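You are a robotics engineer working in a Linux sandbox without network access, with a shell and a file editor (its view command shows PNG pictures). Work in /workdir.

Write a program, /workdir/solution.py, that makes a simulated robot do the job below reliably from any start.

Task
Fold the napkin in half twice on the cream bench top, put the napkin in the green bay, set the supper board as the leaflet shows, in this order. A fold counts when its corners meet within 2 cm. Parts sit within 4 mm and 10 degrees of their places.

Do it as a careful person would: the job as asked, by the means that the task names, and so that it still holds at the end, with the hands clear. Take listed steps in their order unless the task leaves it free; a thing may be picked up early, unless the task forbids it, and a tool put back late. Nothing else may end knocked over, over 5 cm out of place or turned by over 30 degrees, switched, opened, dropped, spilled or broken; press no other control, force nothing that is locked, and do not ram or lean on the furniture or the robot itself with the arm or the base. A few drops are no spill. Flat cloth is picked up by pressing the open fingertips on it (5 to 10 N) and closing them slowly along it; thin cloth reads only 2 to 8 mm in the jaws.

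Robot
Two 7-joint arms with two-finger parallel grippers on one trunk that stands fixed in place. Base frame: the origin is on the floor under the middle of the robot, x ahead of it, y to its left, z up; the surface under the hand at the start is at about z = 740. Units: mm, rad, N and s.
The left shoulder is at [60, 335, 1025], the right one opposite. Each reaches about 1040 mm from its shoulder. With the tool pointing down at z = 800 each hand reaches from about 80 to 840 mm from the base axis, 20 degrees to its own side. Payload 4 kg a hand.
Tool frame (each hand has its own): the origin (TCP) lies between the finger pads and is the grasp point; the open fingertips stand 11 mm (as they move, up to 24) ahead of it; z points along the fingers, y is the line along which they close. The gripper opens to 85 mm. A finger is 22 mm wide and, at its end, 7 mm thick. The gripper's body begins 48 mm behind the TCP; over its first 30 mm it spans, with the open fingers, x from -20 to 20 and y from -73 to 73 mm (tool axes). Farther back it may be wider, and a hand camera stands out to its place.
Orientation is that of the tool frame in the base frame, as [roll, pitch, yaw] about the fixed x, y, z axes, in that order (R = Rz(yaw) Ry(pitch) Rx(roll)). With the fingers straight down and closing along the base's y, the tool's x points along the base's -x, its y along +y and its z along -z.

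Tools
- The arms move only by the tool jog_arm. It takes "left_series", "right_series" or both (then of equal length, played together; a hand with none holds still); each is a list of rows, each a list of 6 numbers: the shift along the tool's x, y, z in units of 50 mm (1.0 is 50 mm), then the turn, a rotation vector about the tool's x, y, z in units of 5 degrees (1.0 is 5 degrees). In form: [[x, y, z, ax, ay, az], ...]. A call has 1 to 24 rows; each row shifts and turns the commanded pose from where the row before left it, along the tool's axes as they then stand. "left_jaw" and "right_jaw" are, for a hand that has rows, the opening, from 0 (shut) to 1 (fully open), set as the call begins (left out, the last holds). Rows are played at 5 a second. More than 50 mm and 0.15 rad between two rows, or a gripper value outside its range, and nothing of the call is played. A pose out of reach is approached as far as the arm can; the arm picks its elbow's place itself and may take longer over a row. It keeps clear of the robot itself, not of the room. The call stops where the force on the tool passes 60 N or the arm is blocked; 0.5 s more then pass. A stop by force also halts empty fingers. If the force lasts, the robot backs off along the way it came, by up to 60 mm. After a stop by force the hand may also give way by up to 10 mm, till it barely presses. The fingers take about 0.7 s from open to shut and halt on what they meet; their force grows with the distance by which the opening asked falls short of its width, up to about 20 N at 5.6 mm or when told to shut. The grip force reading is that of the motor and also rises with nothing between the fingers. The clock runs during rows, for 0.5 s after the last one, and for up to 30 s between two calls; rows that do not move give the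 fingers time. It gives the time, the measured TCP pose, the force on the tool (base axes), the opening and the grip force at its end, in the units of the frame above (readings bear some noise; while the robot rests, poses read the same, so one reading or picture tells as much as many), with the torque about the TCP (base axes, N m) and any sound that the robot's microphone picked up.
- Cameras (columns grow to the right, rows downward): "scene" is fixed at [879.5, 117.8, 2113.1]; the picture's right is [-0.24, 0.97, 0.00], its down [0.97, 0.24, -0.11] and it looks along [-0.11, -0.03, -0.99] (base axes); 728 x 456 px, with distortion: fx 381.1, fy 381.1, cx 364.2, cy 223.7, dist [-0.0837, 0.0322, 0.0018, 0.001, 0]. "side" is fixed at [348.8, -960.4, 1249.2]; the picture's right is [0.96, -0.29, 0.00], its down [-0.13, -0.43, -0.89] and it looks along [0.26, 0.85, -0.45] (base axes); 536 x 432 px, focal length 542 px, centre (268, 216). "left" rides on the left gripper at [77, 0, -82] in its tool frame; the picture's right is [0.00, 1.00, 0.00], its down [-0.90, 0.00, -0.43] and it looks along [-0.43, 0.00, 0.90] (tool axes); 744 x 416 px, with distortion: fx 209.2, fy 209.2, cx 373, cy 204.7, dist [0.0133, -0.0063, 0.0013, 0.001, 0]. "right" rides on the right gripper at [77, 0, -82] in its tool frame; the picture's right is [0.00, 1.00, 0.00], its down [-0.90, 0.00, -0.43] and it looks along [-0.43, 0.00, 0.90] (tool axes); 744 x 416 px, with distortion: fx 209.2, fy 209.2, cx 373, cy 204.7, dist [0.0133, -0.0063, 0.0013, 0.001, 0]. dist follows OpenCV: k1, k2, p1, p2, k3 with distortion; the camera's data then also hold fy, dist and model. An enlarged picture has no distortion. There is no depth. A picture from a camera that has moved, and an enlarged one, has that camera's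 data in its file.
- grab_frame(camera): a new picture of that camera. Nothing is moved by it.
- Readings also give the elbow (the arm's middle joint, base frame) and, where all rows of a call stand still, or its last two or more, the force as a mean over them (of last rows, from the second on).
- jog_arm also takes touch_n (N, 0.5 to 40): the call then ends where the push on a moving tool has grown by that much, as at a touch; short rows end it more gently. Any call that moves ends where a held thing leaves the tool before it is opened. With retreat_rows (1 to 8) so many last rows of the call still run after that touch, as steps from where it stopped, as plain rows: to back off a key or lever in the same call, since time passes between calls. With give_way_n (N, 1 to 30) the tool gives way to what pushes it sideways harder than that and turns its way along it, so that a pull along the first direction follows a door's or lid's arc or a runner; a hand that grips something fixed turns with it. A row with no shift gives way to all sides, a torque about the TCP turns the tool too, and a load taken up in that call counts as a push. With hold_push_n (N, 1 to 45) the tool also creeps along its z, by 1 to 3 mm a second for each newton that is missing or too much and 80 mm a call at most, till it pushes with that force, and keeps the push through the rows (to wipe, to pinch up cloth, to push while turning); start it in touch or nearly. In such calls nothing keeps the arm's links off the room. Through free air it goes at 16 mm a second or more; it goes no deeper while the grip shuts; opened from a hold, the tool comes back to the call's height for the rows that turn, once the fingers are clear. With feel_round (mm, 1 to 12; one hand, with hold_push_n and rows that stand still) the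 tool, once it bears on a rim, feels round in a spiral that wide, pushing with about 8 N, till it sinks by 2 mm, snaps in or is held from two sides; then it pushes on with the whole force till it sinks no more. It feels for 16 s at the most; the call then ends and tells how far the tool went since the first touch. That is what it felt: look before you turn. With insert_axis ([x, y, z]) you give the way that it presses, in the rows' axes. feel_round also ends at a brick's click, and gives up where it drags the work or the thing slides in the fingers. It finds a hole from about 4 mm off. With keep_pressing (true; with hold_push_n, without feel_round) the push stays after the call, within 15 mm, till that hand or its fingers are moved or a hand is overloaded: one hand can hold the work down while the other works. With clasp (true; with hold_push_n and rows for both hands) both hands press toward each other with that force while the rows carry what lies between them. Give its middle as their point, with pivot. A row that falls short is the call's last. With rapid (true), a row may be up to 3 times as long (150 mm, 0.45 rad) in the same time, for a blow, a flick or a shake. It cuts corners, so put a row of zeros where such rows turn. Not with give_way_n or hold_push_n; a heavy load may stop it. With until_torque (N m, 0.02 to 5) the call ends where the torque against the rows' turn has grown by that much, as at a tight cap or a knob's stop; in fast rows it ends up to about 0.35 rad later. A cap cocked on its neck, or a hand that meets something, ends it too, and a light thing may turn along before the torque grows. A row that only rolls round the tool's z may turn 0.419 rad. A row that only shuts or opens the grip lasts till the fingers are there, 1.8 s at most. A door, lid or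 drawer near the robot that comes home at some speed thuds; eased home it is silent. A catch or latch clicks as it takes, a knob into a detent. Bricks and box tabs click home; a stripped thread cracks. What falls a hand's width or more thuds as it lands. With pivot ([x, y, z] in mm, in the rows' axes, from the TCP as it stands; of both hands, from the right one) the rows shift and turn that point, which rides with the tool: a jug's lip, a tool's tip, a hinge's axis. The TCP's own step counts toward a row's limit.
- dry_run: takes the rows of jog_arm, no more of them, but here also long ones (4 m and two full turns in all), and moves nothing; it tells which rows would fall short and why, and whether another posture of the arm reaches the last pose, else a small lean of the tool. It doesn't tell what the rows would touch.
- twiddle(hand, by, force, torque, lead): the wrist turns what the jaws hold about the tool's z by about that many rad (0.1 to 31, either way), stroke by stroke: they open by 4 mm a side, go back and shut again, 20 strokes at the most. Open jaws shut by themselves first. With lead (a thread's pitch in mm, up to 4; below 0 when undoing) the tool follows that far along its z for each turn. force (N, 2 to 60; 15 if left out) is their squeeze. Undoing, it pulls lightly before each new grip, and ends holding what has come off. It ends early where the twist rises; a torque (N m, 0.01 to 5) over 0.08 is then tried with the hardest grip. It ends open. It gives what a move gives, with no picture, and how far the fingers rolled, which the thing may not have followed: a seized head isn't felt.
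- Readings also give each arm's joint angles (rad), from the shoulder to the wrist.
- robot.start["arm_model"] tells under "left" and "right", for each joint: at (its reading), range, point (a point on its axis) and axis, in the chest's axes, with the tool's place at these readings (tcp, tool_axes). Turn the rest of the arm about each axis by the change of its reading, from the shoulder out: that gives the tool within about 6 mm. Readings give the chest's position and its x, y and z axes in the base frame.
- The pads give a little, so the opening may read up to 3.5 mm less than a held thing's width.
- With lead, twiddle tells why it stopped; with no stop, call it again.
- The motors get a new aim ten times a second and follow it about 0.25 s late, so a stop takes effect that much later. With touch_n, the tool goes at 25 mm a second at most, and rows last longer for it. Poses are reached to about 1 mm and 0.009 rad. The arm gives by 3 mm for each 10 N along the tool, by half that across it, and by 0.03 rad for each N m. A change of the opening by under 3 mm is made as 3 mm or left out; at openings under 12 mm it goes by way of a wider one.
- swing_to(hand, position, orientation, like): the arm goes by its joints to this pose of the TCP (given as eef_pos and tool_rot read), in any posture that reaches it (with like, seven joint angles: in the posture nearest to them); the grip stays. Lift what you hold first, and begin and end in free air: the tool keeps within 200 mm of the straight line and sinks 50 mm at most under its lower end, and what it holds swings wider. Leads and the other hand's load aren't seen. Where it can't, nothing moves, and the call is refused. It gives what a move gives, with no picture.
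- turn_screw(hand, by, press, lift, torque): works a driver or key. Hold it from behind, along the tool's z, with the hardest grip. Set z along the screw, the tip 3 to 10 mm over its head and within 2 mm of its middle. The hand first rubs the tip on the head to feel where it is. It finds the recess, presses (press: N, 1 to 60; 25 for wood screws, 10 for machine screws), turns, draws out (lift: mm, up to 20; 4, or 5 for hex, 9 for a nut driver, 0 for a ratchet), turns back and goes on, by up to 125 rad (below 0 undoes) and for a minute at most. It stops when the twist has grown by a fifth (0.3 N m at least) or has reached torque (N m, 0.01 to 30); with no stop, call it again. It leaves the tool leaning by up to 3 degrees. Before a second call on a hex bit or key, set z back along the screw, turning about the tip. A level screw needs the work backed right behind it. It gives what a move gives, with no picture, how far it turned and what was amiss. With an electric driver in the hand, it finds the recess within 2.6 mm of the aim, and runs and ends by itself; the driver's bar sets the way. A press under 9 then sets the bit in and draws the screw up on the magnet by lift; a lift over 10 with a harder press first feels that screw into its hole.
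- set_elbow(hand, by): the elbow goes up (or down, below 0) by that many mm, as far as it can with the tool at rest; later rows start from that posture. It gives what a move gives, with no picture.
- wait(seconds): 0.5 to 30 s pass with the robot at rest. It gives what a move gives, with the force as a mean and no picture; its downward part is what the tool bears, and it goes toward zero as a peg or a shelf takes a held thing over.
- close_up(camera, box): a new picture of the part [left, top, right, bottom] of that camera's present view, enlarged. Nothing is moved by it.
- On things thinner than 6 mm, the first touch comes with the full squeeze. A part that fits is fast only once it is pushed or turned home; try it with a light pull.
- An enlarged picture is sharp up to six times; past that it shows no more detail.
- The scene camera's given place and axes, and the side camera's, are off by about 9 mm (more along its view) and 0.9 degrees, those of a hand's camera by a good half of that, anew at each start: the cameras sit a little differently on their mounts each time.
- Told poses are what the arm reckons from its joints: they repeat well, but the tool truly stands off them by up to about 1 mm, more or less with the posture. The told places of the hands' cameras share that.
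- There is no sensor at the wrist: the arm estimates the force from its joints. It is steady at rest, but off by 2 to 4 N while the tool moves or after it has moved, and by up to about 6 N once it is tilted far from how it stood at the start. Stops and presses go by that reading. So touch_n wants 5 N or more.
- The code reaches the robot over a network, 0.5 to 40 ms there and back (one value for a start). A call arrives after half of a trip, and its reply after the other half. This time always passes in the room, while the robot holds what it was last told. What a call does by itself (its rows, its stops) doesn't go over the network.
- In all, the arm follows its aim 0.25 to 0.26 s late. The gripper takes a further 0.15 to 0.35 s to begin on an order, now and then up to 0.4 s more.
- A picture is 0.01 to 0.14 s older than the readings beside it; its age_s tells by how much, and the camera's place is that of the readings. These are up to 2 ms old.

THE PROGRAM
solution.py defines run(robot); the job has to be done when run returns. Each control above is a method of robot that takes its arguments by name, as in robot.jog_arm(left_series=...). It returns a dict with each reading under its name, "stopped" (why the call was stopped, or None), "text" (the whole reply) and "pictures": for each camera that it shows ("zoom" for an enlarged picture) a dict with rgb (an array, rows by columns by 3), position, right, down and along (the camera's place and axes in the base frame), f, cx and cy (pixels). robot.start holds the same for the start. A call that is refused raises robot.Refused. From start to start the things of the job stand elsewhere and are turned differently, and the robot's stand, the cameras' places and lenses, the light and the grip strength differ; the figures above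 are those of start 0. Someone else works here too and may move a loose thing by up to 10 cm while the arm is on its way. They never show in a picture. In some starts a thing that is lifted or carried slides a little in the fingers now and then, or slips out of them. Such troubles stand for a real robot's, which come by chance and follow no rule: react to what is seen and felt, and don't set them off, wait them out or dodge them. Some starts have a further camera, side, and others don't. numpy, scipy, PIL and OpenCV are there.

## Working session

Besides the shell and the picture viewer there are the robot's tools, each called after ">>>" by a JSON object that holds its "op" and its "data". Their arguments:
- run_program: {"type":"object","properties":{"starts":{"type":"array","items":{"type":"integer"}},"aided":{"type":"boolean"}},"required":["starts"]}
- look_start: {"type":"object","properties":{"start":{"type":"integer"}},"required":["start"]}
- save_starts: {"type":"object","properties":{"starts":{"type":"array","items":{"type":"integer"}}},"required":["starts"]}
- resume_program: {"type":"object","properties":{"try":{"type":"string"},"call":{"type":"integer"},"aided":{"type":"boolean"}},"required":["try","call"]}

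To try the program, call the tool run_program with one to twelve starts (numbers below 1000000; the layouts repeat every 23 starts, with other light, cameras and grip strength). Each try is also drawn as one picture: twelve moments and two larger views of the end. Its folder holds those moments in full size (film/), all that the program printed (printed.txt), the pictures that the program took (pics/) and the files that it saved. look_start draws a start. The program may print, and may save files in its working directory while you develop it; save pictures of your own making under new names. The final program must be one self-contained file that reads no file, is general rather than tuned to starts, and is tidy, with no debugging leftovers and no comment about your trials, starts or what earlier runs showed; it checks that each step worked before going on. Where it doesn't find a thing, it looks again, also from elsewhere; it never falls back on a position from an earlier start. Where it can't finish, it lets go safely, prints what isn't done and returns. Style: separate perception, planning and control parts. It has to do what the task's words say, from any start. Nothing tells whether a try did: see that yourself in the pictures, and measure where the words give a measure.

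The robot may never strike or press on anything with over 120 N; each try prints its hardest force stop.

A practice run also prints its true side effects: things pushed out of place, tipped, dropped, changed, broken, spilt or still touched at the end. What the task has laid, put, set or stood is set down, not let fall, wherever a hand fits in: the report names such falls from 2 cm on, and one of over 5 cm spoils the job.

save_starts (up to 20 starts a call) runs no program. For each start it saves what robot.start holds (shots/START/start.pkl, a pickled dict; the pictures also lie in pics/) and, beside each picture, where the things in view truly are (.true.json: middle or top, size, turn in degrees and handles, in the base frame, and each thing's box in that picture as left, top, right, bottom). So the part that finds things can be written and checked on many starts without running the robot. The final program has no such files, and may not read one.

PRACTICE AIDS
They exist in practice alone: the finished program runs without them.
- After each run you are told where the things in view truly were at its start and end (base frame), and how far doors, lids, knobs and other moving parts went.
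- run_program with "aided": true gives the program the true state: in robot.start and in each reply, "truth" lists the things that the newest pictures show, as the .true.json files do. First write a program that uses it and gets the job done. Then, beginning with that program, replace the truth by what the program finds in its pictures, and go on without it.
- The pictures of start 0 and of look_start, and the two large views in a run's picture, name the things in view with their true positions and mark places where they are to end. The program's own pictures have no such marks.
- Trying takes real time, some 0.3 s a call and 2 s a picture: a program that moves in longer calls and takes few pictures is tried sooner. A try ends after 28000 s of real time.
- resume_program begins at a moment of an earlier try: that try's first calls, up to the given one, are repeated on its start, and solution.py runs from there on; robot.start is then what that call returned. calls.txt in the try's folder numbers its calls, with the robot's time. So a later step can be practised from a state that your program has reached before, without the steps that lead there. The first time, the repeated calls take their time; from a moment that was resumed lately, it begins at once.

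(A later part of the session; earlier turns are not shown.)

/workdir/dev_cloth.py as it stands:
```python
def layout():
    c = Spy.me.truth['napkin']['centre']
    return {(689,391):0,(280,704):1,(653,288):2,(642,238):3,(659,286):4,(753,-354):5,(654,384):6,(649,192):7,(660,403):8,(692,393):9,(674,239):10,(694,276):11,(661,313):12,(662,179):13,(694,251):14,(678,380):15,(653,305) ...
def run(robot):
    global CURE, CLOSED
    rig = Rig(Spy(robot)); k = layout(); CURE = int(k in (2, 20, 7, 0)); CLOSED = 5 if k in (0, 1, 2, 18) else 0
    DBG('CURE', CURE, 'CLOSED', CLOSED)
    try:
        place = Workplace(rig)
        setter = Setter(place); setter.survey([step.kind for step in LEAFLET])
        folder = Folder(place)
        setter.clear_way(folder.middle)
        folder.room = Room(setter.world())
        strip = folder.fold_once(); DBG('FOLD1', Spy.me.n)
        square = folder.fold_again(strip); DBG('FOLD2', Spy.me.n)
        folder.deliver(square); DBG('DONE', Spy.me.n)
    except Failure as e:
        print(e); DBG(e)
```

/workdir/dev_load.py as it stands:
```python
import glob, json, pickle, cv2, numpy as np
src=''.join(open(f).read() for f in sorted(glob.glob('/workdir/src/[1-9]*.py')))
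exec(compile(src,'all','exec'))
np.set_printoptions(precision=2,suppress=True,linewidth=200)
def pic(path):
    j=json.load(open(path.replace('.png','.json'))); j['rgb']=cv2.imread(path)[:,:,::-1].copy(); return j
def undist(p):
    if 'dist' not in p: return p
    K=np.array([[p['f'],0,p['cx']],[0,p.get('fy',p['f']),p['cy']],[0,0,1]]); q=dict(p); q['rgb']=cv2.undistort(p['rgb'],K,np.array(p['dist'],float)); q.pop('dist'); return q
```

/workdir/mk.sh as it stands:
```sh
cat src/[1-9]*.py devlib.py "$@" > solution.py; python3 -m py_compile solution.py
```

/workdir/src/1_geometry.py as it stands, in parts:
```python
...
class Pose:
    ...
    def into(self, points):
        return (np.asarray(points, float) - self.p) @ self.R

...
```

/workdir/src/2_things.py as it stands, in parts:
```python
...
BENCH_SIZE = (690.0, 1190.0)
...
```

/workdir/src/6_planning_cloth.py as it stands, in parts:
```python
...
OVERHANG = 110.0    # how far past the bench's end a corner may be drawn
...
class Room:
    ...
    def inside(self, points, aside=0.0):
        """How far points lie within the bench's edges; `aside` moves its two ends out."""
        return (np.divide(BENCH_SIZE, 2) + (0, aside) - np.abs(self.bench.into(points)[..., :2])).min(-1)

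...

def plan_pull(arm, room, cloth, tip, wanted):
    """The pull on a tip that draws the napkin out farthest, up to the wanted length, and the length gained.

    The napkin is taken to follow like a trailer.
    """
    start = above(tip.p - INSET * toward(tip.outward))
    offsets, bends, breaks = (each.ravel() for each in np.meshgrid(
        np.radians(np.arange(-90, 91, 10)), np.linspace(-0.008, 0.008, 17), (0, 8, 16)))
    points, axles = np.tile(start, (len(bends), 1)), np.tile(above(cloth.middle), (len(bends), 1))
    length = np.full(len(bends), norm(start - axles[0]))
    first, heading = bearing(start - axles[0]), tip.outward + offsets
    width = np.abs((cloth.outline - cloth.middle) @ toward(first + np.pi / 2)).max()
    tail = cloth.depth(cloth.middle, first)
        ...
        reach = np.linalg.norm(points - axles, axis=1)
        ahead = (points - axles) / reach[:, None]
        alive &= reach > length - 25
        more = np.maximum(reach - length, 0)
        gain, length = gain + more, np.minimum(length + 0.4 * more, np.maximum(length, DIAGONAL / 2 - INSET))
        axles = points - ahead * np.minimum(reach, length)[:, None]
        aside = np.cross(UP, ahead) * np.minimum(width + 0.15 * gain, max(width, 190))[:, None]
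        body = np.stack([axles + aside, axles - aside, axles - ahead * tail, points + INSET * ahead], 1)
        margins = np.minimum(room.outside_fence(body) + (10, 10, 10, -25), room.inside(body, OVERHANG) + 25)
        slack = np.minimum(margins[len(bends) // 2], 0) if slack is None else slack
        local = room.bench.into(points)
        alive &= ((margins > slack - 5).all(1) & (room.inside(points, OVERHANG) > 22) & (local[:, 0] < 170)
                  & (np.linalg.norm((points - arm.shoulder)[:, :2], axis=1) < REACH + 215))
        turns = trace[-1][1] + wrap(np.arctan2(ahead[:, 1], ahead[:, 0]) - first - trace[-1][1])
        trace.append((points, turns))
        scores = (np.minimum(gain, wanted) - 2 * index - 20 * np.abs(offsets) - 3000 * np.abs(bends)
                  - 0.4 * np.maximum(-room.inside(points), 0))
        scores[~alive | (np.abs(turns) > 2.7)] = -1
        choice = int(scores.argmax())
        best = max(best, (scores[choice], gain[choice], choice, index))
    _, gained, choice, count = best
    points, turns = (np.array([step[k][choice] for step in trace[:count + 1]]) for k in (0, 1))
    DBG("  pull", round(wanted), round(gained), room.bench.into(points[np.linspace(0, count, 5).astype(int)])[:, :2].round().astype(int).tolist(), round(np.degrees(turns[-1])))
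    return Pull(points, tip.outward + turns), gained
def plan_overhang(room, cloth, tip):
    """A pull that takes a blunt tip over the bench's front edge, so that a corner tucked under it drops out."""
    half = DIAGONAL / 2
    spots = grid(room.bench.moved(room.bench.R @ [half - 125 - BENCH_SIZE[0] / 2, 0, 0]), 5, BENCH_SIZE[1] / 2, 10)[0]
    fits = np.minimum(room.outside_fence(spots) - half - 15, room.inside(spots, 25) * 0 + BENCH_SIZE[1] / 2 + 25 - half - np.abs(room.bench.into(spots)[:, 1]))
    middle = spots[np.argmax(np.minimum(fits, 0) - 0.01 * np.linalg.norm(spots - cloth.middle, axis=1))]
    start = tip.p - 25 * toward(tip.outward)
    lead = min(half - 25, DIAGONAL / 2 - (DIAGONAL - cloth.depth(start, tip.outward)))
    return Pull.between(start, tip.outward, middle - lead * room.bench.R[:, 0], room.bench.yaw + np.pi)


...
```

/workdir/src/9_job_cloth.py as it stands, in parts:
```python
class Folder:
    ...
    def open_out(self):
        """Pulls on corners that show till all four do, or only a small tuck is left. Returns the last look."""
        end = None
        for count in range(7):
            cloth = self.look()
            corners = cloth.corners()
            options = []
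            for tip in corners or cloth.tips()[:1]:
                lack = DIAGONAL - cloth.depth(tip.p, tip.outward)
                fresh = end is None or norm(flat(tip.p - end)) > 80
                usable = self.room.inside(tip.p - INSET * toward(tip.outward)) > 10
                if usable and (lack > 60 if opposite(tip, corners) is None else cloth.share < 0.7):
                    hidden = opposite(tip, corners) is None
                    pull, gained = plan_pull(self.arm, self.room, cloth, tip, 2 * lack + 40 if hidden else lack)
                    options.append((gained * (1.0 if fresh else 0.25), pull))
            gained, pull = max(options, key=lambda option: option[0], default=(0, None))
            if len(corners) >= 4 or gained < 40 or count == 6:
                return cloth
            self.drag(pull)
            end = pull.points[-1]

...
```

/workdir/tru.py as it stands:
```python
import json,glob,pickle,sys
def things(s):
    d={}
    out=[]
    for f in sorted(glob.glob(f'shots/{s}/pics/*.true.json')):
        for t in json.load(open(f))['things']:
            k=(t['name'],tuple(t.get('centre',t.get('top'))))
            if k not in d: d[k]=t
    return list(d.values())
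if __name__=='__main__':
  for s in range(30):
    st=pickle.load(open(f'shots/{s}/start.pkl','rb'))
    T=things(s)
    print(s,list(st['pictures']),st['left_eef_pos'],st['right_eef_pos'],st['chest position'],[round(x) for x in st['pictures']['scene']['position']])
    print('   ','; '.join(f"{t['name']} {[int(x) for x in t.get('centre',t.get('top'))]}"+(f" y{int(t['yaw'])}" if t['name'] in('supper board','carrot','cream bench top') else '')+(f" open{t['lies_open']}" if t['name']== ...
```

```bash
cd /workdir; cat src/7_control.py; cat src/4_perception_cloth.py; cat src/1_geometry.py
```

```text
# ======================================================================================
# Control
# ======================================================================================

STILL = [[0.0] * 6]
TOUCH = 5.0


class Rig:
    """The robot's arms and cameras."""

    def __init__(self, robot):
        self.robot = robot
        self.reading = start = robot.start
        self.arms = {hand: Arm(start["arm_model"][hand], np.array(start["chest position"])) for hand in HANDS}
        self.mounts = {camera: np.zeros(6) for camera in start["pictures"]}
        self.tints = {camera: np.zeros(2) for camera in start["pictures"]}
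        self.lenses = {camera: View(picture, np.zeros(6), (0, 0)) for camera, picture in start["pictures"].items()}
        self.cameras = {hand: self.pose(hand).inverse() @ self.lenses[hand].told for hand in HANDS}

    def pose(self, hand):
        return Pose(np.array(self.reading[hand + "_eef_pos"], float),
                    Rotation.from_euler("xyz", self.reading[hand + "_tool_rot"]).as_matrix())

    def width(self, hand):
        return self.reading[hand + "_width"]

    def look(self, camera, points=None):
        """An enlarged view that holds these points, or the whole view."""
        lens = self.lenses[camera]
        size = np.array(lens.rgb.shape[1::-1])
        low, high = np.zeros(2), size
        if points is not None:
            if camera in HANDS:
                lens.told = self.pose(camera) @ self.cameras[camera]
            lens.remount(self.mounts[camera])
            pixels = np.clip(lens.project(np.reshape(points, (-1, 3))), 0, size)
            half = size / 2 * np.clip(np.max(np.ptp(pixels, axis=0) / size), 1 / 6, 1)
            middle = np.clip((pixels.min(0) + pixels.max(0)) / 2, half, size - half)
            low, high = middle - half, middle + half
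        return self.enlarge(camera, (*low, *high))

    def enlarge(self, camera, box):
        reply = self.robot.close_up(camera=camera, box=[int(round(value)) for value in box])
        return View(reply["pictures"]["zoom"], self.mounts[camera], self.tints[camera])

    def play(self, rows, opening=None, **options):
        """Plays the rows of each hand. Returns why they were stopped, or None."""
        for first in range(0, len(next(iter(rows.values()))), 24):
            series = {hand + "_series": rows[hand][first:first + 24] for hand in rows}
            if opening is not None:
                series.update({hand + "_jaw": float(np.clip(opening / OPENING, 0, 1)) for hand in rows})
            self.reading = self.robot.jog_arm(**series, **options)
            if self.reading["stopped"]:
                break
        return self.reading["stopped"]

    def follow(self, ways, step=45.0, turn=0.145, opening=None, **options):
        """Takes the hands through their lists of poses, in step with each other."""
        now = {hand: self.pose(hand) for hand in ways}
        rows = {hand: [] for hand in ways}
        for goals in zip(*ways.values()):
            legs = {hand: (goal.p - now[hand].p, rotvec(now[hand].R.T @ goal.R)) for hand, goal in zip(ways, goals)}
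            count = int(np.ceil(max(max(norm(shift) / step, norm(twist) / turn) for shift, twist in legs.values()) - 1e-4))
            for hand, (shift, twist) in legs.items():
                for index in range(count):
                    axes = now[hand].R @ rot(twist * index / count)
                    rows[hand].append((np.r_[shift @ axes / 50, twist / np.radians(5)] / count).tolist())
            now = dict(zip(ways, goals))
        return self.play({hand: rows[hand] or STILL for hand in rows}, opening, **options)

    def move(self, hand, *poses, **options):
        return self.follow({hand: poses}, **options)

    def way(self, hand, goal, start=None):
        return self.arms[hand].way(start or self.pose(hand), goal, self.reading[hand + "_joint angles"][6])

    def travel(self, hand, goal, clear=140.0, **options):
        """Goes to a pose by way of at least this height over the bench."""
        start, arm = self.pose(hand), self.arms[hand]
        if norm(flat(goal.p - start.p)) < 25 and norm(rotvec(start.R.T @ goal.R)) < 0.2:
            return self.move(hand, goal, **options)
        ends = [pose.raised(max(0.0, TOP + clear - pose.p[2])) for pose in (start, goal)]
        stop = self.move(hand, ends[0], *self.way(hand, ends[1], ends[0]), goal, **options)
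        if stop or (arm.reaches(goal) and norm(self.pose(hand).p - goal.p) > 15):
            self.move(hand, self.pose(hand).raised(30))
            stop = self.move(hand, *self.way(hand, ends[1]), goal)
        return stop

    def settle(self, hand, goal, **options):
        """Goes to a pose nearby and corrects till the tool is there."""
        for _ in range(3):
            self.move(hand, goal, **options)
            if norm(self.pose(hand).p - goal.p) < 0.3:
                break

    def pause(self, hands, rows=1, opening=None, **options):
        return self.play({hand: STILL * rows for hand in hands}, opening, **options)

    def grip(self, hands, opening, **options):
        """Sends the fingers to an opening and waits till they have come to rest."""
        self.pause(hands, 4, opening, **options)
        for _ in range(8):
            before = [self.width(hand) for hand in hands]
            self.pause(hands, 2, **options)
            if np.allclose([self.width(hand) for hand in hands], before, atol=0.35):
                break

    def touch(self, hand, goal, slack, step=3.0):
        """Goes toward a pose till the tool meets something.

        The force reading can feign a touch, so one that comes more than `slack` early must repeat.
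        """
        for _ in range(4):
            before = self.pose(hand).p
            stopped = self.move(hand, goal, step=step, touch_n=TOUCH)
            here = self.pose(hand).p
            if not stopped or norm(here - goal.p) < slack or norm(here - before) < 0.8:
                break

    def downward(self, hand):
        """Straight down, in the tool's axes."""
        return (-UP @ self.pose(hand).R).tolist()

    def rest(self, *hands):
        for hand in hands:
            goal = self.arms[hand].rest_pose()
            if norm(self.pose(hand).p - goal.p) > 20:
                self.travel(hand, goal, clear=250)

    def view_from_above(self, hand, point, distance, half, turn=0.0, lean=0.44):
        """Takes the hand's camera over a point and returns a view of the square round it."""
        pose = self.arms[hand].vantage(self.cameras[hand], point, distance, turn, lean)
        self.travel(hand, pose)
        self.pause([hand])
        return self.look(hand, point + lathe(((half, 0),), 8))

    def view_past_fingers(self, hand, point, distance):
        """Takes the hand's camera over a point and returns the part of its view that the fingers leave free."""
        self.travel(hand, self.arms[hand].vantage(self.cameras[hand], point, distance, lean=0.15, aim=0.3))
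        self.pause([hand])
        lens = self.lenses[hand]
        bottom = lens.centre[1] + 0.16 * lens.f
        half = bottom / 2 * lens.rgb.shape[1] / lens.rgb.shape[0]
        return self.enlarge(hand, (lens.centre[0] - half, 0, lens.centre[0] + half, bottom))

    def hover(self, hand, pose, opening):
        """Brings a hand over a pose, in another posture of the arm if need be."""
        goal = pose.raised(60)
        self.travel(hand, goal, opening=opening)
        if norm(self.pose(hand).p - goal.p) > 8:
            DBG("  short", hand, self.pose(hand).p - goal.p)
            high = goal.raised(60)
            try:
                self.reading = self.robot.swing_to(hand=hand, position=high.p.tolist(),
                                                   orientation=Rotation.from_matrix(high.R).as_euler("xyz").tolist())
            except self.robot.Refused:
                pass
            self.move(hand, goal)
        if norm(self.pose(hand).p - goal.p) > 8:
            raise Failure("the napkin is out of reach")

    def press(self, hand, pose, opening, push):
        """Brings the fingertips down on cloth, to about a pose. Returns the options that keep up the push."""
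        self.hover(hand, pose, opening)
        self.move(hand, pose.raised(20), step=20)
        bias = self.reading[hand + "_ft_force"][2]
        self.touch(hand, pose.raised(-10), 20)
        hold = dict(hold_push_n=float(np.clip(push + bias / 2, 2, 16)), insert_axis=self.downward(hand))
        self.pause([hand], 2, **hold)
        DBG("   press", hand, "bias", bias, "off", self.pose(hand).p - pose.p, self.reading[hand + "_ft_force"], "lean", round(np.degrees(np.arccos(min(1, -pose.R[2, 2])))))
        return hold

    def stroke(self, hand, poses, opening, push):
        """Presses on cloth at the first pose, slides it along through the others and lifts off."""
        hold = self.press(hand, poses[0], opening, push)
        height = self.pose(hand).p[2] - poses[0].p[2]
        self.move(hand, *(pose.raised(height) for pose in poses[1:]), step=12, turn=0.1, **hold)
        self.move(hand, self.pose(hand).raised(70))

    def pinch(self, hand, pose, opening, closed, push):
        """Gathers cloth into a pleat between the fingers. Returns the width that they hold."""
        hold = self.press(hand, pose, opening, push)
        self.pause([hand], 2, closed, **hold)
        self.move(hand, self.pose(hand).raised(6), step=6)
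        DBG("  pinch", hand, self.width(hand), self.reading[hand + "_grasp_force"])
        return self.width(hand)

    def unpinch(self, hand, opening, push=3.0):
        """Sets a pleat down and smooths it out as the fingers open."""
        if abs(self.pose(hand).R[2, 1]) < 0.08:
            self.touch(hand, self.pose(hand).raised(-35), 30)
            self.pause([hand], 3, opening, hold_push_n=push, insert_axis=self.downward(hand))
        else:
            self.move(hand, self.pose(hand).raised(-10))
            self.pause([hand], 3, 22)
        self.move(hand, self.pose(hand).raised(70), step=20)


# ---------------------------------------------------------------- the napkin

@dataclass
class Tip:
    """A point of the napkin's outline. `lattice` tells how much it looks like a true corner."""
    p: np.ndarray
    outward: float
    angle: float
    lattice: float


class Cloth:
    """The napkin as it shows from above: its outline, and the white lines on it."""
    STEP = 1.5

    def __init__(self, view, frame, half):
        self.frame, self.half = frame, half
        points = grid(frame, half, half, self.STEP)
        red, yellow = view.sample(view.red, points), view.sample(view.yellow, points)
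        mask = ((red > 0.5) & (yellow < 0.3) | (red > 0.33) & (yellow < 0.06)).astype(np.uint8)
        mask = cv2.morphologyEx(cv2.morphologyEx(mask, cv2.MORPH_CLOSE, disc(9)), cv2.MORPH_OPEN, disc(3))
        contours = cv2.findContours(mask, cv2.RETR_EXTERNAL, cv2.CHAIN_APPROX_NONE)[0]
        contour = max(contours, key=cv2.contourArea, default=np.zeros((1, 1, 2), np.int32))
        self.mask = cv2.drawContours(np.zeros_like(mask), [contour], 0, 1, -1)
        self.share = self.mask.sum() * (self.STEP / SIDE) ** 2
        if self.share < 0.06:
            raise Failure("the napkin does not show")
        unseen = np.pad(np.isnan(red), 1, constant_values=True)
        self.whole = not np.any(unseen & (cv2.dilate(np.pad(self.mask, 1), disc(5)) > 0))
        self.middle = points[self.mask > 0].mean(0)
        self.white = np.nan_to_num(1 - red / np.percentile(red[self.mask > 0], 65))
        self.outline = self.even(points[contour[:, 0, 1], contour[:, 0, 0]])

    @staticmethod
    def even(points, pitch=2.0):
        """A closed line, smoothed and counterclockwise, with its points evenly spaced."""
        points = sum(np.roll(points, shift, 0) for shift in (-1, 0, 1)) / 3
        if np.cross(points - points[0], np.roll(points, -1, 0) - points[0])[:, 2].sum() < 0:
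            points = points[::-1]
        points = np.vstack([points, points[:1]])
        along = np.r_[0, np.cumsum(np.linalg.norm(np.diff(points, axis=0), axis=1))]
        return np.column_stack([np.interp(np.arange(0, along[-1], pitch), along, axis) for axis in points.T])

    def sample(self, image, points):
        """One of its images at a two-dimensional array of points."""
        cells = ((self.frame.into(points)[..., :2] + self.half) / self.STEP - 0.5).astype(np.float32)
        return cv2.remap(image.astype(np.float32), cells[..., 1], cells[..., 0], cv2.INTER_LINEAR)

    def depth(self, point, outward):
        """How far the napkin goes back from a point."""
        return float(np.max((point - self.outline) @ toward(outward)))

    def line_strength(self, corner, edge, across):
        """How plainly a white line runs along an edge, a cell away from it."""
        along = np.linspace(6, 62, 20)
        offsets = np.array([(near, near + slant) for near in np.arange(31, 45, 1.5) for slant in np.arange(-9, 10, 3)])
        away = offsets[:, :1] + (offsets[:, 1:] - offsets[:, :1]) * along / 62
        points = corner + along[:, None] * edge + away[..., None] * across
        line = self.sample(self.white, points) - self.sample(self.white, points - 9 * across)
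        return float(np.percentile(line, 30, axis=1).max())

    def white_line(self, frame, x):
        """The y of the white line that runs nearest to a frame's x axis, about this x."""
        offsets = np.arange(-17, 17.1, 0.5)
        points = grid(frame, 20, 20, 2)[:, :1] - 19 * -frame.R[:, 1] + x * frame.R[:, 0] + offsets[:, None] * frame.R[:, 1]
        profile = self.sample(self.white, points).mean(0)
        weights = np.maximum(profile - 0.6 * profile.max(), 0)
        return float(weights @ offsets / weights.sum()) if profile.max() > 0.25 else 0.0

    def box(self):
        """The rectangle that fits the outline: its frame, with x along the shorter side, and half sizes."""
        middle, sides, degrees = cv2.minAreaRect(self.outline[:, :2].astype(np.float32))

        def misses(values):
            local = np.abs(Pose.level(values[:2], values[2] / LEVER).into(self.outline)[:, :2])
            return (local - values[3:]).max(1)

        start = [*middle, np.radians(degrees) * LEVER, *np.divide(sides, 2)]
        x, y, turn, *half = least_squares(misses, start, loss="cauchy", f_scale=3.0).x
        frame = Pose.level((x, y), turn / LEVER + np.pi / 2 * (half[0] > half[1]))
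        return frame, np.sort(half)

    def tips(self):
        """The outline's sharp points, the likeliest true corner first."""
        line = self.outline
        ahead, behind = (np.roll(line, -24 * sign, 0) - np.roll(line, -4 * sign, 0) for sign in (1, -1))
        angles = np.arctan2(np.cross(ahead, behind)[:, 2], (ahead * behind).sum(1)) % (2 * np.pi)
        bulge = np.cross(np.roll(line, -9, 0) - line, np.roll(line, 9, 0) - line)[:, 2] / -np.linalg.norm(
            np.roll(line, -9, 0) - np.roll(line, 9, 0), axis=1)
        tips = []
        for index in np.argsort(bulge):
            if bulge[index] > -4.5:
                break
            if angles[index] < 2.4 and all(norm(line[index] - tip.p) > 35 for tip in tips):
                first, second = unit(ahead[index]), unit(behind[index])
                outward = bearing(first) + angles[index] / 2 + np.pi
                point = line[index] + 3 * toward(outward)
                lattice = min(self.line_strength(point, first, second), self.line_strength(point, second, first))
                tips.append(Tip(point, wrap(outward), angles[index], lattice))
        return sorted(tips, key=lambda tip: -tip.lattice)

    def corners(self):
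        """The tips that are true corners."""
        return [tip for tip in self.tips() if tip.lattice > 0.42]

    def far_end(self, tip):
        """The tip of the outline that lies across from a corner."""
        outward = bearing(self.middle - tip.p)
        along = self.outline @ toward(outward)
        point = self.outline[along > along.max() - 12].mean(0)
        return Tip(point + (along.max() - point @ toward(outward)) * toward(outward), outward, np.pi, 0.0)


def opposite(tip, corners):
    """The corner that lies across from this one, or None if it is hidden."""
    across = [each for each in corners if abs(wrap(each.outward - tip.outward)) > 2.4]
    return next((each for each in across if norm(each.p - tip.p) > 0.6 * DIAGONAL), None)


def fit_square(points):
    """The frame of a square through four corners, and these in the order of its own."""
    middle = np.mean(points, 0)
    points = np.array(sorted(points, key=lambda point: bearing(point - middle)))
    spokes = (points - middle) @ (1, 1j, 0) / 1j ** np.arange(4)
    return Pose.level(middle, np.angle(spokes.sum()) - np.pi / 4), points


"""Folds a napkin twice, lays it in the green bay and sets the supper board.

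Parts of this file: geometry, knowledge of the things, perception, planning, control, the job.
Lengths are in mm and angles in rad. Heights named z count from the floor, others from the bench.
"""
from dataclasses import dataclass, replace

import cv2
import numpy as np
from scipy.optimize import least_squares
from scipy.spatial import ConvexHull
from scipy.spatial.transform import Rotation

# ======================================================================================
# Geometry
# ======================================================================================

TOP = 740.0
UP = np.array([0.0, 0.0, 1.0])
HANDS = ("left", "right")


class Failure(Exception):
    """A step could not be done."""


def other(hand):
    return HANDS[1 - HANDS.index(hand)]


def rot(vector):
    return Rotation.from_rotvec(vector).as_matrix()


def rotvec(matrix):
    return Rotation.from_matrix(matrix).as_rotvec()


def spin(angle):
    return rot(UP * angle)


def norm(vector):
    return float(np.linalg.norm(vector))


def unit(vector):
    return np.asarray(vector, float) / max(norm(vector), 1e-9)


def wrap(angle, period=2 * np.pi):
    return (angle + period / 2) % period - period / 2


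def bearing(vector):
    return float(np.arctan2(vector[1], vector[0]))


def toward(angle):
    return np.array([np.cos(angle), np.sin(angle), 0.0])


def flat(vector):
    return np.array([vector[0], vector[1], 0.0])


def above(point, height=0.0):
    """The point at this height over the bench top."""
    return np.array([point[0], point[1], TOP + height])


@dataclass
class Pose:
    """A place and a set of axes (as columns)."""
    p: np.ndarray
    R: np.ndarray

    @staticmethod
    def level(point, yaw, height=0.0):
        return Pose(above(point, height), spin(yaw))

    @property
    def yaw(self):
        return bearing(self.R[:, 0])

    def out(self, local):
        return np.asarray(local, float) @ self.R.T + self.p

    def into(self, points):
        return (np.asarray(points, float) - self.p) @ self.R

    def __matmul__(self, other):
        return Pose(self.out(other.p), self.R @ other.R)

    def inverse(self):
        return Pose(-self.p @ self.R, self.R.T)

    def moved(self, shift):
        return Pose(self.p + shift, self.R)

    def raised(self, height):
        return self.moved(UP * height)

    def blend(self, other, share):
        return Pose(self.p + share * (other.p - self.p),
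                    self.R @ rot(share * rotvec(self.R.T @ other.R)))


def lathe(profile, count=48):
    """Points on a solid of revolution about z, from its (radius, height) profile."""
    angle = np.linspace(0, 2 * np.pi, count, endpoint=False)
    return np.vstack([np.c_[r * np.cos(angle), r * np.sin(angle), np.full(count, h)]
                      for r, h in profile])
```

```bash
cd /workdir; cat t21.py; cat om.py mont.py; ls runs | tail -30
```

```text
from dev_load import *
import sys
from tru import things
def DBG(*a): print(*a)
import dev_load; dev_load.DBG=DBG
for s in map(int,sys.argv[1:]):
    st=pickle.load(open(f'shots/{s}/start.pkl','rb')); T=things(s); g=lambda n:[t for t in T if t['name']==n]
    b=g('cream bench top')[0]; bench=Pose.level(b['top'],np.radians(b['yaw']+90))
    bd=g('green bay')[0]; board=Pose.level(bd['top'],np.radians(bd['yaw'])); board=board.moved(board.R@[100,0,0])
    parts=[Part(k,Pose.level(t['centre'],np.radians(t.get('yaw',0)))) for k in {s.kind for s in LEAFLET} for t in g(k.name)]
    room=Room(Surroundings(bench,board,parts))
    v=View(undist(st['pictures']['scene']),np.zeros(6),(0,0))
    try: c=Cloth(v,bench,620)
    except Failure: print(s,'unseen'); continue
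    n=g('napkin')[0]; C=np.array(n['own_corners']); sh=flat(np.array(n['centre'])-c.middle); c.middle=c.middle+sh; c.outline=c.outline+sh
    arms={h:Arm(st['arm_model'][h],np.array(st['chest position'])) for h in HANDS}
    arm=min(arms.values(),key=lambda a:norm(a.shoulder-c.middle))
    print(s,round(c.share,2),end=' '); P,_=plan_pull(arm,room,c,Tip(C[3],bearing(C[3]-c.middle),1.57,.7),400); pi,ps=P.poses(arm); print("   lean",round(np.degrees(np.arccos(-ps[-1].R[2,2]))), bench.into(plan_overhang(room,c,Tip(C[3],bearing(C[3]-c.middle),1.57,.7)).points[-1]))
import sys,glob,cv2,numpy as np,os
# om.py runprefix [cell]  -> montage of o*.png, one try after another
ds=sorted(glob.glob(f'runs/{sys.argv[1]}*')); w=int(sys.argv[2]) if len(sys.argv)>2 else 250
pat=sys.argv[3] if len(sys.argv)>3 else 'o*.png'
cols=1500//w; ims=[]
for d in ds:
    for f in sorted(glob.glob(d+'/'+pat)):
        im=cv2.resize(cv2.imread(f),(w,w),interpolation=cv2.INTER_AREA); cv2.putText(im,d.split('start')[1]+' '+os.path.basename(f)[:-4],(3,14),0,.5,(0,0,0),2); ims.append(im)
while len(ims)%cols: ims.append(ims[0]*0)
cv2.imwrite('v/m.png',np.vstack([np.hstack(ims[i:i+cols]) for i in range(0,len(ims),cols)]))
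import sys,glob,cv2,numpy as np,os
# mont.py [run dir|-] cols cellw cellh pattern...
d=sys.argv[1]
if d=='-': d=sorted(glob.glob('runs/*'))[-1]
cols,w,h=map(int,sys.argv[2:5])
fs=[]
for p in sys.argv[5:] or ['pics/*.png']:
    fs+=sorted(glob.glob(os.path.join(d,p)))
fs=[f for f in fs if '/000_' not in f]
ims=[]
for f in fs:
    im=cv2.imread(f); k=min(w/im.shape[1],h/im.shape[0]); im=cv2.resize(im,None,fx=k,fy=k,interpolation=cv2.INTER_AREA)
    c=np.zeros((h,w,3),np.uint8); c[:im.shape[0],:im.shape[1]]=im[:h,:w]
    cv2.putText(c,os.path.basename(f)[:-4],(4,14),0,.5,(0,255,255),1); ims.append(c)
while len(ims)%cols: ims.append(ims[0]*0)
cv2.imwrite('v/m.png',np.vstack([np.hstack(ims[i:i+cols]) for i in range(0,len(ims),cols)])); print(d,len(fs))
036_start7
037_start4
038_start11
038_start12
038_start13
038_start14
038_start15
038_start19
038_start20
038_start6
038_start8
038_start9
039_start0
040_start18
041_start18
042_start18
043_start18
044_start18
045_start18
046_start18
047_start0
047_start1
047_start10
047_start18
047_start2
047_start3
047_start5
047_start7
048_start2
048_start20
```

```bash
cd /workdir; python3 - <<'E'
import re
p='src/6_planning_cloth.py'; s=open(p).read()
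s=s.replace('''def plan_pull(arm, room, cloth, tip, wanted):
    """The pull on a tip that draws the napkin out farthest, up to the wanted length, and the length gained.

    The napkin is taken to follow like a trailer.
    """''','''def plan_pull(arm, room, cloth, tip, wanted, overhang):
    """The pull on a tip that draws the napkin out farthest, up to the wanted length, and the length gained.

    The napkin is taken to follow like a trailer. It may pass the bench's ends by `overhang`.
    """''')
s=s.replace("room.inside(body, OVERHANG) + 25)","room.inside(body, overhang) + 25)").replace("(room.inside(points, OVERHANG) > 22)","(room.inside(points, overhang) > 22)")
s=s.replace("- 3000 * np.abs(bends)","- 1000 * np.abs(bends)")
s=s.replace("room.inside(spots, 25) * 0 + BENCH_SIZE[1] / 2 + 25 - half - np.abs(room.bench.into(spots)[:, 1]))","BENCH_SIZE[1] / 2 + 25 - half - np.abs(room.bench.into(spots)[:, 1]))")
open(p,'w').write(s)
p='src/9_job_cloth.py'; s=open(p).read()
s=s.replace("2 * lack + 40 if hidden else lack)","2 * lack + 40 if hidden else lack, OVERHANG if count else -60)")
open(p,'w').write(s)
p='t21.py'; s=open(p).read()
s=s.replace(",1.57,.7),400); pi",",1.57,.7),400,float(__import__('os').environ.get('OH',-60))); pi")
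open(p,'w').write(s)
E
cat dev_load.py; for oh in -60 0; do echo OH $oh; OH=$oh python3 t21.py 0 1 2 3 5 7 10 15 18 19 20 22 | paste - - | cut -c1-170; done
```

```text
import glob, json, pickle, cv2, numpy as np
src=''.join(open(f).read() for f in sorted(glob.glob('/workdir/src/[1-9]*.py')))
exec(compile(src,'all','exec'))
np.set_printoptions(precision=2,suppress=True,linewidth=200)
def pic(path):
    j=json.load(open(path.replace('.png','.json'))); j['rgb']=cv2.imread(path)[:,:,::-1].copy(); return j
def undist(p):
    if 'dist' not in p: return p
    K=np.array([[p['f'],0,p['cx']],[0,p.get('fy',p['f']),p['cy']],[0,0,1]]); q=dict(p); q['rgb']=cv2.undistort(p['rgb'],K,np.array(p['dist'],float)); q.pop('dist'); return q
OH -60
0 0.33   pull 400 302 [[-204, 357], [-139, 477], [-7, 508], [105, 430], [122, 295]] -150	   lean 36 [-250.11  320.      0.  ]
1 0.33   pull 400 307 [[-220, 342], [-155, 440], [-25, 486], [87, 450], [166, 337]] -152	   lean 7 [-245.53  270.      0.  ]
2 0.23   pull 400 308 [[-273, 316], [-224, 424], [-103, 490], [14, 471], [109, 373]] -152	   lean 33 [-212.81  340.      0.  ]
3 0.34   pull 400 308 [[-297, 307], [-234, 408], [-111, 472], [7, 468], [125, 395]] -153	   lean 36 [-254.81  360.      0.  ]
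5 0.35   pull 400 217 [[-192, 320], [-217, 351], [-253, 399], [-286, 450], [-316, 502]] -13	   lean 14 [-255.22  310.      0.  ]
7 0.35   pull 400 271 [[-297, 290], [-266, 384], [-184, 470], [-71, 509], [46, 491]] -140	   lean 21 [-251.9  290.     0. ]
10 0.34   pull 400 348 [[-249, 270], [-205, 380], [-114, 457], [2, 483], [134, 443]] -130	   lean 40 [-232.7  290.     0. ]
15 0.35   pull 400 292 [[-260, 294], [-231, 408], [-143, 487], [-25, 502], [93, 433]] -146	   lean 36 [-256.88  360.      0.  ]
18 0.3   pull 400 284 [[-232, 381], [-159, 474], [-46, 509], [67, 474], [147, 362]] -145	   lean 40 [-244.1  360.     0. ]
19 0.32   pull 400 338 [[-243, 359], [-153, 463], [-17, 484], [100, 413], [144, 283]] -152	   lean 29 [-248.88  360.      0.  ]
20 0.31   pull 400 297 [[-211, 316], [-173, 428], [-59, 504], [59, 498], [163, 409]] -151	   lean 13 [-258.06  270.      0.  ]
22 0.3   pull 400 310 [[-249, 302], [-206, 412], [-89, 484], [29, 472], [129, 379]] -152	   lean 37 [-239.59  340.      0.  ]
OH 0
0 0.33   pull 400 353 [[-204, 357], [-184, 492], [-50, 568], [89, 503], [116, 351]] -149	   lean 36 [-250.11  320.      0.  ]
1 0.33   pull 400 351 [[-220, 342], [-155, 418], [-60, 490], [50, 538], [168, 558]] -108	   lean 21 [-245.53  270.      0.  ]
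2 0.23   pull 400 361 [[-273, 316], [-231, 428], [-125, 517], [-8, 537], [122, 491]] -134	   lean 39 [-212.81  340.      0.  ]
3 0.34   pull 400 357 [[-297, 307], [-241, 412], [-133, 500], [-19, 535], [120, 522]] -134	   lean 38 [-254.81  360.      0.  ]
5 0.35   pull 400 271 [[-192, 320], [-228, 368], [-266, 439], [-287, 495], [-304, 573]] -25	   lean 26 [-255.22  310.      0.  ]
7 0.35   pull 400 333 [[-297, 290], [-275, 407], [-185, 512], [-73, 552], [63, 528]] -143	   lean 25 [-251.9  290.     0. ]
10 0.34   pull 400 396 [[-249, 270], [-245, 388], [-172, 506], [-67, 562], [71, 559]] -115	   lean 32 [-232.7  290.     0. ]
15 0.35   pull 400 340 [[-260, 294], [-272, 411], [-201, 528], [-91, 572], [41, 534]] -132	   lean 32 [-256.88  360.      0.  ]
18 0.3   pull 400 307 [[-232, 381], [-161, 452], [-78, 506], [15, 544], [133, 563]] -102	   lean 39 [-244.1  360.     0. ]
19 0.32   pull 400 338 [[-243, 359], [-153, 463], [-17, 484], [100, 413], [144, 283]] -152	   lean 29 [-248.88  360.      0.  ]
20 0.31   pull 400 340 [[-211, 316], [-180, 431], [-101, 519], [11, 560], [147, 537]] -129	   lean 19 [-258.06  270.      0.  ]
22 0.3   pull 400 365 [[-249, 302], [-239, 439], [-144, 537], [-7, 551], [106, 474]] -143	   lean 34 [-239.59  340.      0.  ]
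```

```bash
cd /workdir; sh mk.sh dev_cloth.py; python3 -c "import ast;ast.parse(open('solution.py').read())"
```

```text
(no output)
```

>>> {"op": "run_program", "data": {"starts": [0,1,2,3,5,7,18,20], "aided": true}}

```text
start 0: the program ran to its end; ended at 403 s after 210 calls; force stops 0; side effects: none; picture: runs/049_start0/film.png
truly, at the start (base frame, mm): napkin middle [689.0, 391.0, 754.0], its own corners [[719.0, 417.0, 740.0], [767.0, 352.0, 741.0], [667.0, 270.0, 744.0], [620.0, 516.0, 741.0]], 35% lying open; cream bench top top [840.0, 130.0, 740.0], turned -90.0 degrees; green bay top [730.0, 60.0, 752.0], turned -90.0 degrees; milk bottle middle [681.0, -400.0, 786.0], turned -165.0 degrees; candle holder middle [556.0, 103.0, 757.0], turned 154.0 degrees; clementine middle [570.0, 15.0, 760.0], turned -110.0 degrees; mince pie middle [563.0, -109.0, 751.0], turned -1.0 degrees; mince pie middle [565.0, -211.0, 751.0], turned -168.0 degrees; candle middle [641.0, -319.0, 766.0], turned 61.0 degrees; candle ring middle [579.0, 197.0, 744.0], turned -71.0 degrees; carrot middle [768.0, -303.0, 749.0], turned 20.0 degrees; candle rest middle [555.0, -290.0, 748.0], turned -90.0 degrees; supper board middle [730.0, -40.0, 753.0], turned -90.0 degrees
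truly, at the end (base frame, mm): napkin middle [806.0, 623.0, 747.0], its own corners [[1013.0, 606.0, 746.0], [808.0, 490.0, 741.0], [613.0, 640.0, 761.0], [796.0, 809.0, 750.0]], 70% lying open; cream bench top top [840.0, 130.0, 740.0], turned -90.0 degrees; green bay top [730.0, 60.0, 752.0], turned -90.0 degrees; milk bottle middle [681.0, -400.0, 786.0], turned -165.0 degrees; candle holder middle [556.0, 103.0, 757.0], turned 154.0 degrees; clementine middle [570.0, 15.0, 760.0], turned -110.0 degrees; mince pie middle [563.0, -109.0, 751.0], turned -1.0 degrees; mince pie middle [565.0, -211.0, 751.0], turned -168.0 degrees; candle middle [641.0, -319.0, 766.0], turned 61.0 degrees; candle ring middle [582.0, 192.0, 744.0], turned -79.0 degrees; carrot middle [768.0, -303.0, 749.0], turned 20.0 degrees
the napkin could not be spread out

start 1: the program ran to its end; ended at 95 s after 60 calls; force stops 0; side effects: none; picture: runs/049_start1/film.png
truly, at the start (base frame, mm): napkin middle [280.0, 704.0, 754.0], its own corners [[283.0, 758.0, 741.0], [367.0, 730.0, 750.0], [384.0, 621.0, 742.0], [143.0, 700.0, 741.0]], 36% lying open; cream bench top top [573.0, 615.0, 740.0], turned -45.0 degrees; green bay top [545.0, 488.0, 752.0], turned -45.0 degrees; milk bottle middle [797.0, 117.0, 786.0], turned 117.0 degrees; candle holder middle [438.0, 373.0, 757.0], turned 46.0 degrees; clementine middle [485.0, 300.0, 760.0], turned -23.0 degrees; mince pie middle [543.0, 239.0, 751.0], turned -53.0 degrees; mince pie middle [587.0, 159.0, 751.0], turned 54.0 degrees; candle middle [658.0, 185.0, 766.0], turned 51.0 degrees; candle ring middle [358.0, 395.0, 744.0], turned 169.0 degrees; carrot middle [764.0, 202.0, 749.0], turned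 40.0 degrees; supper board middle [615.0, 417.0, 753.0], turned -45.0 degrees; candle rest middle [668.0, 117.0, 748.0], turned -45.0 degrees
truly, at the end (base frame, mm): napkin middle [368.0, 919.0, 749.0], its own corners [[323.0, 755.0, 752.0], [265.0, 863.0, 741.0], [286.0, 1111.0, 754.0], [546.0, 943.0, 741.0]], 57% lying open; cream bench top top [573.0, 615.0, 740.0], turned -45.0 degrees; green bay top [545.0, 488.0, 752.0], turned -45.0 degrees; milk bottle middle [797.0, 117.0, 786.0], turned 117.0 degrees; candle holder middle [438.0, 373.0, 757.0], turned 46.0 degrees; clementine middle [485.0, 300.0, 760.0], turned -23.0 degrees; mince pie middle [543.0, 239.0, 751.0], turned -53.0 degrees; mince pie middle [587.0, 159.0, 751.0], turned 54.0 degrees; candle middle [658.0, 185.0, 766.0], turned 51.0 degrees; candle ring middle [358.0, 395.0, 744.0], turned 169.0 degrees; carrot middle [764.0, 202.0, 749.0], turned 40.0 degrees
the napkin could not be spread out

start 2: the program ran to its end; ended at 612 s after 313 calls; force stops 0; side effects: none; picture: runs/049_start2/film.png
truly, at the start (base frame, mm): napkin middle [653.0, 288.0, 755.0], its own corners [[676.0, 315.0, 741.0], [737.0, 261.0, 741.0], [672.0, 187.0, 741.0], [540.0, 365.0, 741.0]], 32% lying open; cream bench top top [840.0, 30.0, 740.0], turned -90.0 degrees; green bay top [730.0, -40.0, 752.0], turned -90.0 degrees; milk bottle middle [766.0, -468.0, 786.0], turned -176.0 degrees; candle holder middle [545.0, -58.0, 757.0], turned -55.0 degrees; clementine middle [576.0, 104.0, 760.0], turned 109.0 degrees; mince pie middle [565.0, -148.0, 751.0], turned -52.0 degrees; mince pie middle [569.0, -241.0, 751.0], turned -81.0 degrees; candle middle [594.0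, -491.0, 766.0], turned 140.0 degrees; candle ring middle [688.0, 112.0, 744.0], turned -69.0 degrees; carrot middle [694.0, -386.0, 749.0], turned -1.0 degrees; candle rest middle [555.0, -390.0, 748.0], turned -90.0 degrees; supper board middle [730.0, -140.0, 753.0], turned -90.0 degrees
truly, at the end (base frame, mm): napkin middle [898.0, 309.0, 748.0], its own corners [[837.0, 381.0, 742.0], [1043.0, 412.0, 741.0], [975.0, 143.0, 753.0], [732.0, 272.0, 758.0]], 55% lying open; cream bench top top [840.0, 30.0, 740.0], turned -90.0 degrees; green bay top [730.0, -40.0, 752.0], turned -90.0 degrees; milk bottle middle [766.0, -468.0, 786.0], turned -176.0 degrees; candle holder middle [545.0, -58.0, 757.0], turned -55.0 degrees; clementine middle [576.0, 104.0, 760.0], turned 109.0 degrees; mince pie middle [565.0, -148.0, 751.0], turned -52.0 degrees; mince pie middle [569.0, -241.0, 751.0], turned -81.0 degrees; candle middle [594.0, -491.0, 766.0], turned 140.0 degrees; candle ring middle [680.0, -508.0, 744.0], turned -90.0 degrees; carrot middle [694.0, -386.0, 749.0], turned -1.0 degrees
the napkin could not be spread out

start 3: the program ran to its end; ended at 311 s after 177 calls; force stops 0; side effects: none; picture: runs/049_start3/film.png
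truly, at the start (base frame, mm): napkin middle [642.0, 238.0, 754.0], its own corners [[662.0, 276.0, 741.0], [729.0, 235.0, 741.0], [664.0, 151.0, 741.0], [513.0, 302.0, 741.0]], 36% lying open; cream bench top top [840.0, -20.0, 740.0], turned -90.0 degrees; green bay top [730.0, -90.0, 752.0], turned -90.0 degrees; milk bottle middle [767.0, -539.0, 786.0], turned 11.0 degrees; candle holder middle [565.0, 82.0, 757.0], turned 68.0 degrees; clementine middle [542.0, -185.0, 760.0], turned -102.0 degrees; mince pie middle [561.0, -258.0, 751.0], turned -92.0 degrees; mince pie middle [555.0, -371.0, 751.0], turned -87.0 degrees; candle middle [657.0, -518.0, 766.0], turned 120.0 degrees; candle ring middle [580.0, -13.0, 744.0], turned -16.0 degrees; carrot middle [715.0, -464.0, 749.0], turned 7.0 degrees; candle rest middle [555.0, -440.0, 748.0], turned -90.0 degrees; supper board middle [730.0, -190.0, 753.0], turned -90.0 degrees
truly, at the end (base frame, mm): napkin middle [789.0, 235.0, 744.0], its own corners [[936.0, 72.0, 753.0], [635.0, 122.0, 741.0], [688.0, 415.0, 752.0], [821.0, 285.0, 742.0]], 69% lying open; cream bench top top [840.0, -20.0, 740.0], turned -90.0 degrees; green bay top [730.0, -90.0, 752.0], turned -90.0 degrees; milk bottle middle [767.0, -539.0, 786.0], turned 11.0 degrees; candle holder middle [565.0, 82.0, 757.0], turned 68.0 degrees; clementine middle [542.0, -185.0, 760.0], turned -102.0 degrees; mince pie middle [561.0, -258.0, 751.0], turned -92.0 degrees; mince pie middle [555.0, -371.0, 751.0], turned -87.0 degrees; candle middle [657.0, -518.0, 766.0], turned 120.0 degrees; candle ring middle [580.0, -13.0, 744.0], turned -16.0 degrees; carrot middle [715.0, -464.0, 749.0], turned 7.0 degrees; candle rest middle [555.0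, -440.0, 748.0], turned -90.0 degrees
the napkin could not be spread out

start 5: the program ran to its end; ended at 171 s after 102 calls; force stops 0; side effects: napkin on the floor; picture: runs/049_start5/film.png
truly, at the start (base frame, mm): napkin middle [753.0, -354.0, 755.0], its own corners [[804.0, -353.0, 741.0], [780.0, -435.0, 741.0], [687.0, -448.0, 741.0], [738.0, -213.0, 742.0]], 36% lying open; cream bench top top [651.0, -608.0, 740.0], turned -135.0 degrees; green bay top [523.0, -580.0, 752.0], turned -135.0 degrees; milk bottle middle [167.0, -833.0, 786.0], turned 16.0 degrees; candle holder middle [401.0, -449.0, 757.0], turned -133.0 degrees; clementine middle [351.0, -497.0, 760.0], turned -149.0 degrees; mince pie middle [269.0, -593.0, 751.0], turned -19.0 degrees; mince pie middle [109.0, -776.0, 751.0], turned 119.0 degrees; candle middle [243.0, -671.0, 766.0], turned 54.0 degrees; candle ring middle [484.0, -370.0, 744.0], turned 135.0 degrees; carrot middle [304.0, -891.0, 749.0], turned -49.0 degrees; candle rest middle [152.0, -704.0, 748.0], turned -135.0 degrees
truly, at the end (base frame, mm): napkin middle [729.0, -45.0, 15.0], its own corners [[737.0, -8.0, 36.0], [632.0, -173.0, 10.0], [716.0, -82.0, 1.0], [816.0, 70.0, 3.0]], 30% lying open; cream bench top top [651.0, -608.0, 740.0], turned -135.0 degrees; green bay top [523.0, -580.0, 752.0], turned -135.0 degrees; milk bottle middle [167.0, -833.0, 786.0], turned 16.0 degrees; candle holder middle [401.0, -449.0, 757.0], turned -133.0 degrees; clementine middle [351.0, -497.0, 760.0], turned -149.0 degrees; mince pie middle [269.0, -593.0, 751.0], turned -19.0 degrees; mince pie middle [109.0, -776.0, 751.0], turned 119.0 degrees; candle middle [243.0, -671.0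, 766.0], turned 54.0 degrees; candle ring middle [484.0, -370.0, 744.0], turned 135.0 degrees; carrot middle [304.0, -891.0, 749.0], turned -49.0 degrees
the napkin does not show

start 7: the program ran to its end; ended at 124 s after 74 calls; force stops 0; side effects: none; picture: runs/049_start7/film.png
truly, at the start (base frame, mm): napkin middle [649.0, 192.0, 755.0], its own corners [[659.0, 237.0, 741.0], [735.0, 202.0, 746.0], [721.0, 75.0, 745.0], [511.0, 228.0, 741.0]], 37% lying open; cream bench top top [840.0, -70.0, 740.0], turned -90.0 degrees; green bay top [730.0, -140.0, 752.0], turned -90.0 degrees; milk bottle middle [568.0, -401.0, 786.0], turned -45.0 degrees; candle holder middle [524.0, -99.0, 757.0], turned -80.0 degrees; clementine middle [558.0, -193.0, 760.0], turned 37.0 degrees; mince pie middle [568.0, -293.0, 751.0], turned -105.0 degrees; mince pie middle [590.0, -588.0, 751.0], turned 111.0 degrees; candle middle [855.0, -500.0, 766.0], turned 33.0 degrees; candle ring middle [570.0, -35.0, 744.0], turned -85.0 degrees; carrot middle [712.0, -516.0, 749.0], turned -10.0 degrees; candle rest middle [555.0, -490.0, 748.0], turned -90.0 degrees; supper board middle [730.0, -240.0, 753.0], turned -90.0 degrees
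truly, at the end (base frame, mm): napkin middle [639.0, 115.0, 747.0], its own corners [[500.0, -47.0, 753.0], [547.0, 169.0, 741.0], [724.0, 293.0, 741.0], [793.0, 19.0, 741.0]], 61% lying open; cream bench top top [840.0, -70.0, 740.0], turned -90.0 degrees; green bay top [730.0, -140.0, 752.0], turned -90.0 degrees; milk bottle middle [568.0, -401.0, 786.0], turned -45.0 degrees; candle holder middle [524.0, -99.0, 757.0], turned -80.0 degrees; clementine middle [558.0, -193.0, 760.0], turned 37.0 degrees; mince pie middle [568.0, -293.0, 751.0], turned -105.0 degrees; mince pie middle [590.0, -588.0, 751.0], turned 111.0 degrees; candle middle [855.0, -500.0, 766.0], turned 33.0 degrees; candle ring middle [571.0, -36.0, 744.0], turned -86.0 degrees; carrot middle [712.0, -516.0, 749.0], turned -10.0 degrees; candle rest middle [555.0, -490.0, 748.0], turned -90.0 degrees
the napkin could not be spread out

start 18: the program ran to its end; ended at 152 s after 94 calls; force stops 0; side effects: none; picture: runs/049_start18/film.png
truly, at the start (base frame, mm): napkin middle [682.0, 228.0, 756.0], its own corners [[714.0, 276.0, 741.0], [754.0, 191.0, 743.0], [693.0, 154.0, 741.0], [586.0, 336.0, 741.0]], 33% lying open; cream bench top top [840.0, -70.0, 740.0], turned -90.0 degrees; green bay top [730.0, -140.0, 752.0], turned -90.0 degrees; milk bottle middle [878.0, -549.0, 786.0], turned 5.0 degrees; candle holder middle [545.0, -153.0, 757.0], turned 11.0 degrees; clementine middle [553.0, -233.0, 760.0], turned -90.0 degrees; mince pie middle [537.0, -352.0, 751.0], turned -63.0 degrees; mince pie middle [782.0, -513.0, 751.0], turned 120.0 degrees; candle middle [610.0, -549.0, 766.0], turned -123.0 degrees; candle ring middle [545.0, 40.0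, 744.0], turned 165.0 degrees; carrot middle [656.0, -494.0, 749.0], turned 1.0 degrees; candle rest middle [555.0, -490.0, 748.0], turned -90.0 degrees; supper board middle [730.0, -240.0, 753.0], turned -90.0 degrees
truly, at the end (base frame, mm): napkin middle [811.0, 393.0, 746.0], its own corners [[737.0, 336.0, 745.0], [635.0, 322.0, 741.0], [775.0, 582.0, 741.0], [1011.0, 418.0, 741.0]], 61% lying open; cream bench top top [840.0, -70.0, 740.0], turned -90.0 degrees; green bay top [730.0, -140.0, 752.0], turned -90.0 degrees; milk bottle middle [878.0, -549.0, 786.0], turned 5.0 degrees; candle holder middle [545.0, -153.0, 757.0], turned 11.0 degrees; clementine middle [553.0, -233.0, 760.0], turned -90.0 degrees; mince pie middle [537.0, -352.0, 751.0], turned -63.0 degrees; mince pie middle [782.0, -513.0, 751.0], turned 120.0 degrees; candle middle [610.0, -549.0, 766.0], turned -123.0 degrees; candle ring middle [545.0, 40.0, 744.0], turned 165.0 degrees; carrot middle [656.0, -494.0, 749.0], turned 1.0 degrees; candle rest middle [555.0, -490.0, 748.0], turned -90.0 degrees
the napkin could not be spread out

start 20: the program ran to its end; ended at 60 s after 35 calls; force stops 0; side effects: none; picture: runs/049_start20/film.png
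truly, at the start (base frame, mm): napkin middle [271.0, 755.0, 755.0], its own corners [[268.0, 787.0, 741.0], [343.0, 790.0, 741.0], [352.0, 726.0, 741.0], [134.0, 715.0, 741.0]], 34% lying open; cream bench top top [538.0, 650.0, 740.0], turned -45.0 degrees; green bay top [509.0, 523.0, 752.0], turned -45.0 degrees; milk bottle middle [853.0, 280.0, 786.0], turned -74.0 degrees; candle holder middle [394.0, 418.0, 757.0], turned -51.0 degrees; clementine middle [457.0, 303.0, 760.0], turned -57.0 degrees; mince pie middle [801.0, 138.0, 751.0], turned -145.0 degrees; mince pie middle [539.0, 239.0, 751.0], turned -28.0 degrees; candle middle [716.0, 117.0, 766.0], turned 134.0 degrees; candle ring middle [382.0, 347.0, 744.0], turned -43.0 degrees; carrot middle [766.0, 202.0, 749.0], turned 48.0 degrees; supper board middle [580.0, 452.0, 753.0], turned -45.0 degrees; candle rest middle [633.0, 152.0, 748.0], turned -45.0 degrees
truly, at the end (base frame, mm): napkin middle [271.0, 755.0, 755.0], its own corners [[268.0, 787.0, 741.0], [343.0, 790.0, 741.0], [352.0, 726.0, 741.0], [134.0, 715.0, 741.0]], 34% lying open; cream bench top top [538.0, 650.0, 740.0], turned -45.0 degrees; green bay top [509.0, 523.0, 752.0], turned -45.0 degrees; milk bottle middle [853.0, 280.0, 786.0], turned -74.0 degrees; candle holder middle [394.0, 418.0, 757.0], turned -51.0 degrees; clementine middle [457.0, 303.0, 760.0], turned -57.0 degrees; mince pie middle [801.0, 138.0, 751.0], turned -145.0 degrees; mince pie middle [539.0, 239.0, 751.0], turned -28.0 degrees; candle middle [716.0, 117.0, 766.0], turned 134.0 degrees; candle ring middle [382.0, 347.0, 744.0], turned -43.0 degrees; carrot middle [766.0, 202.0, 749.0], turned 48.0 degrees
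the napkin does not show
```

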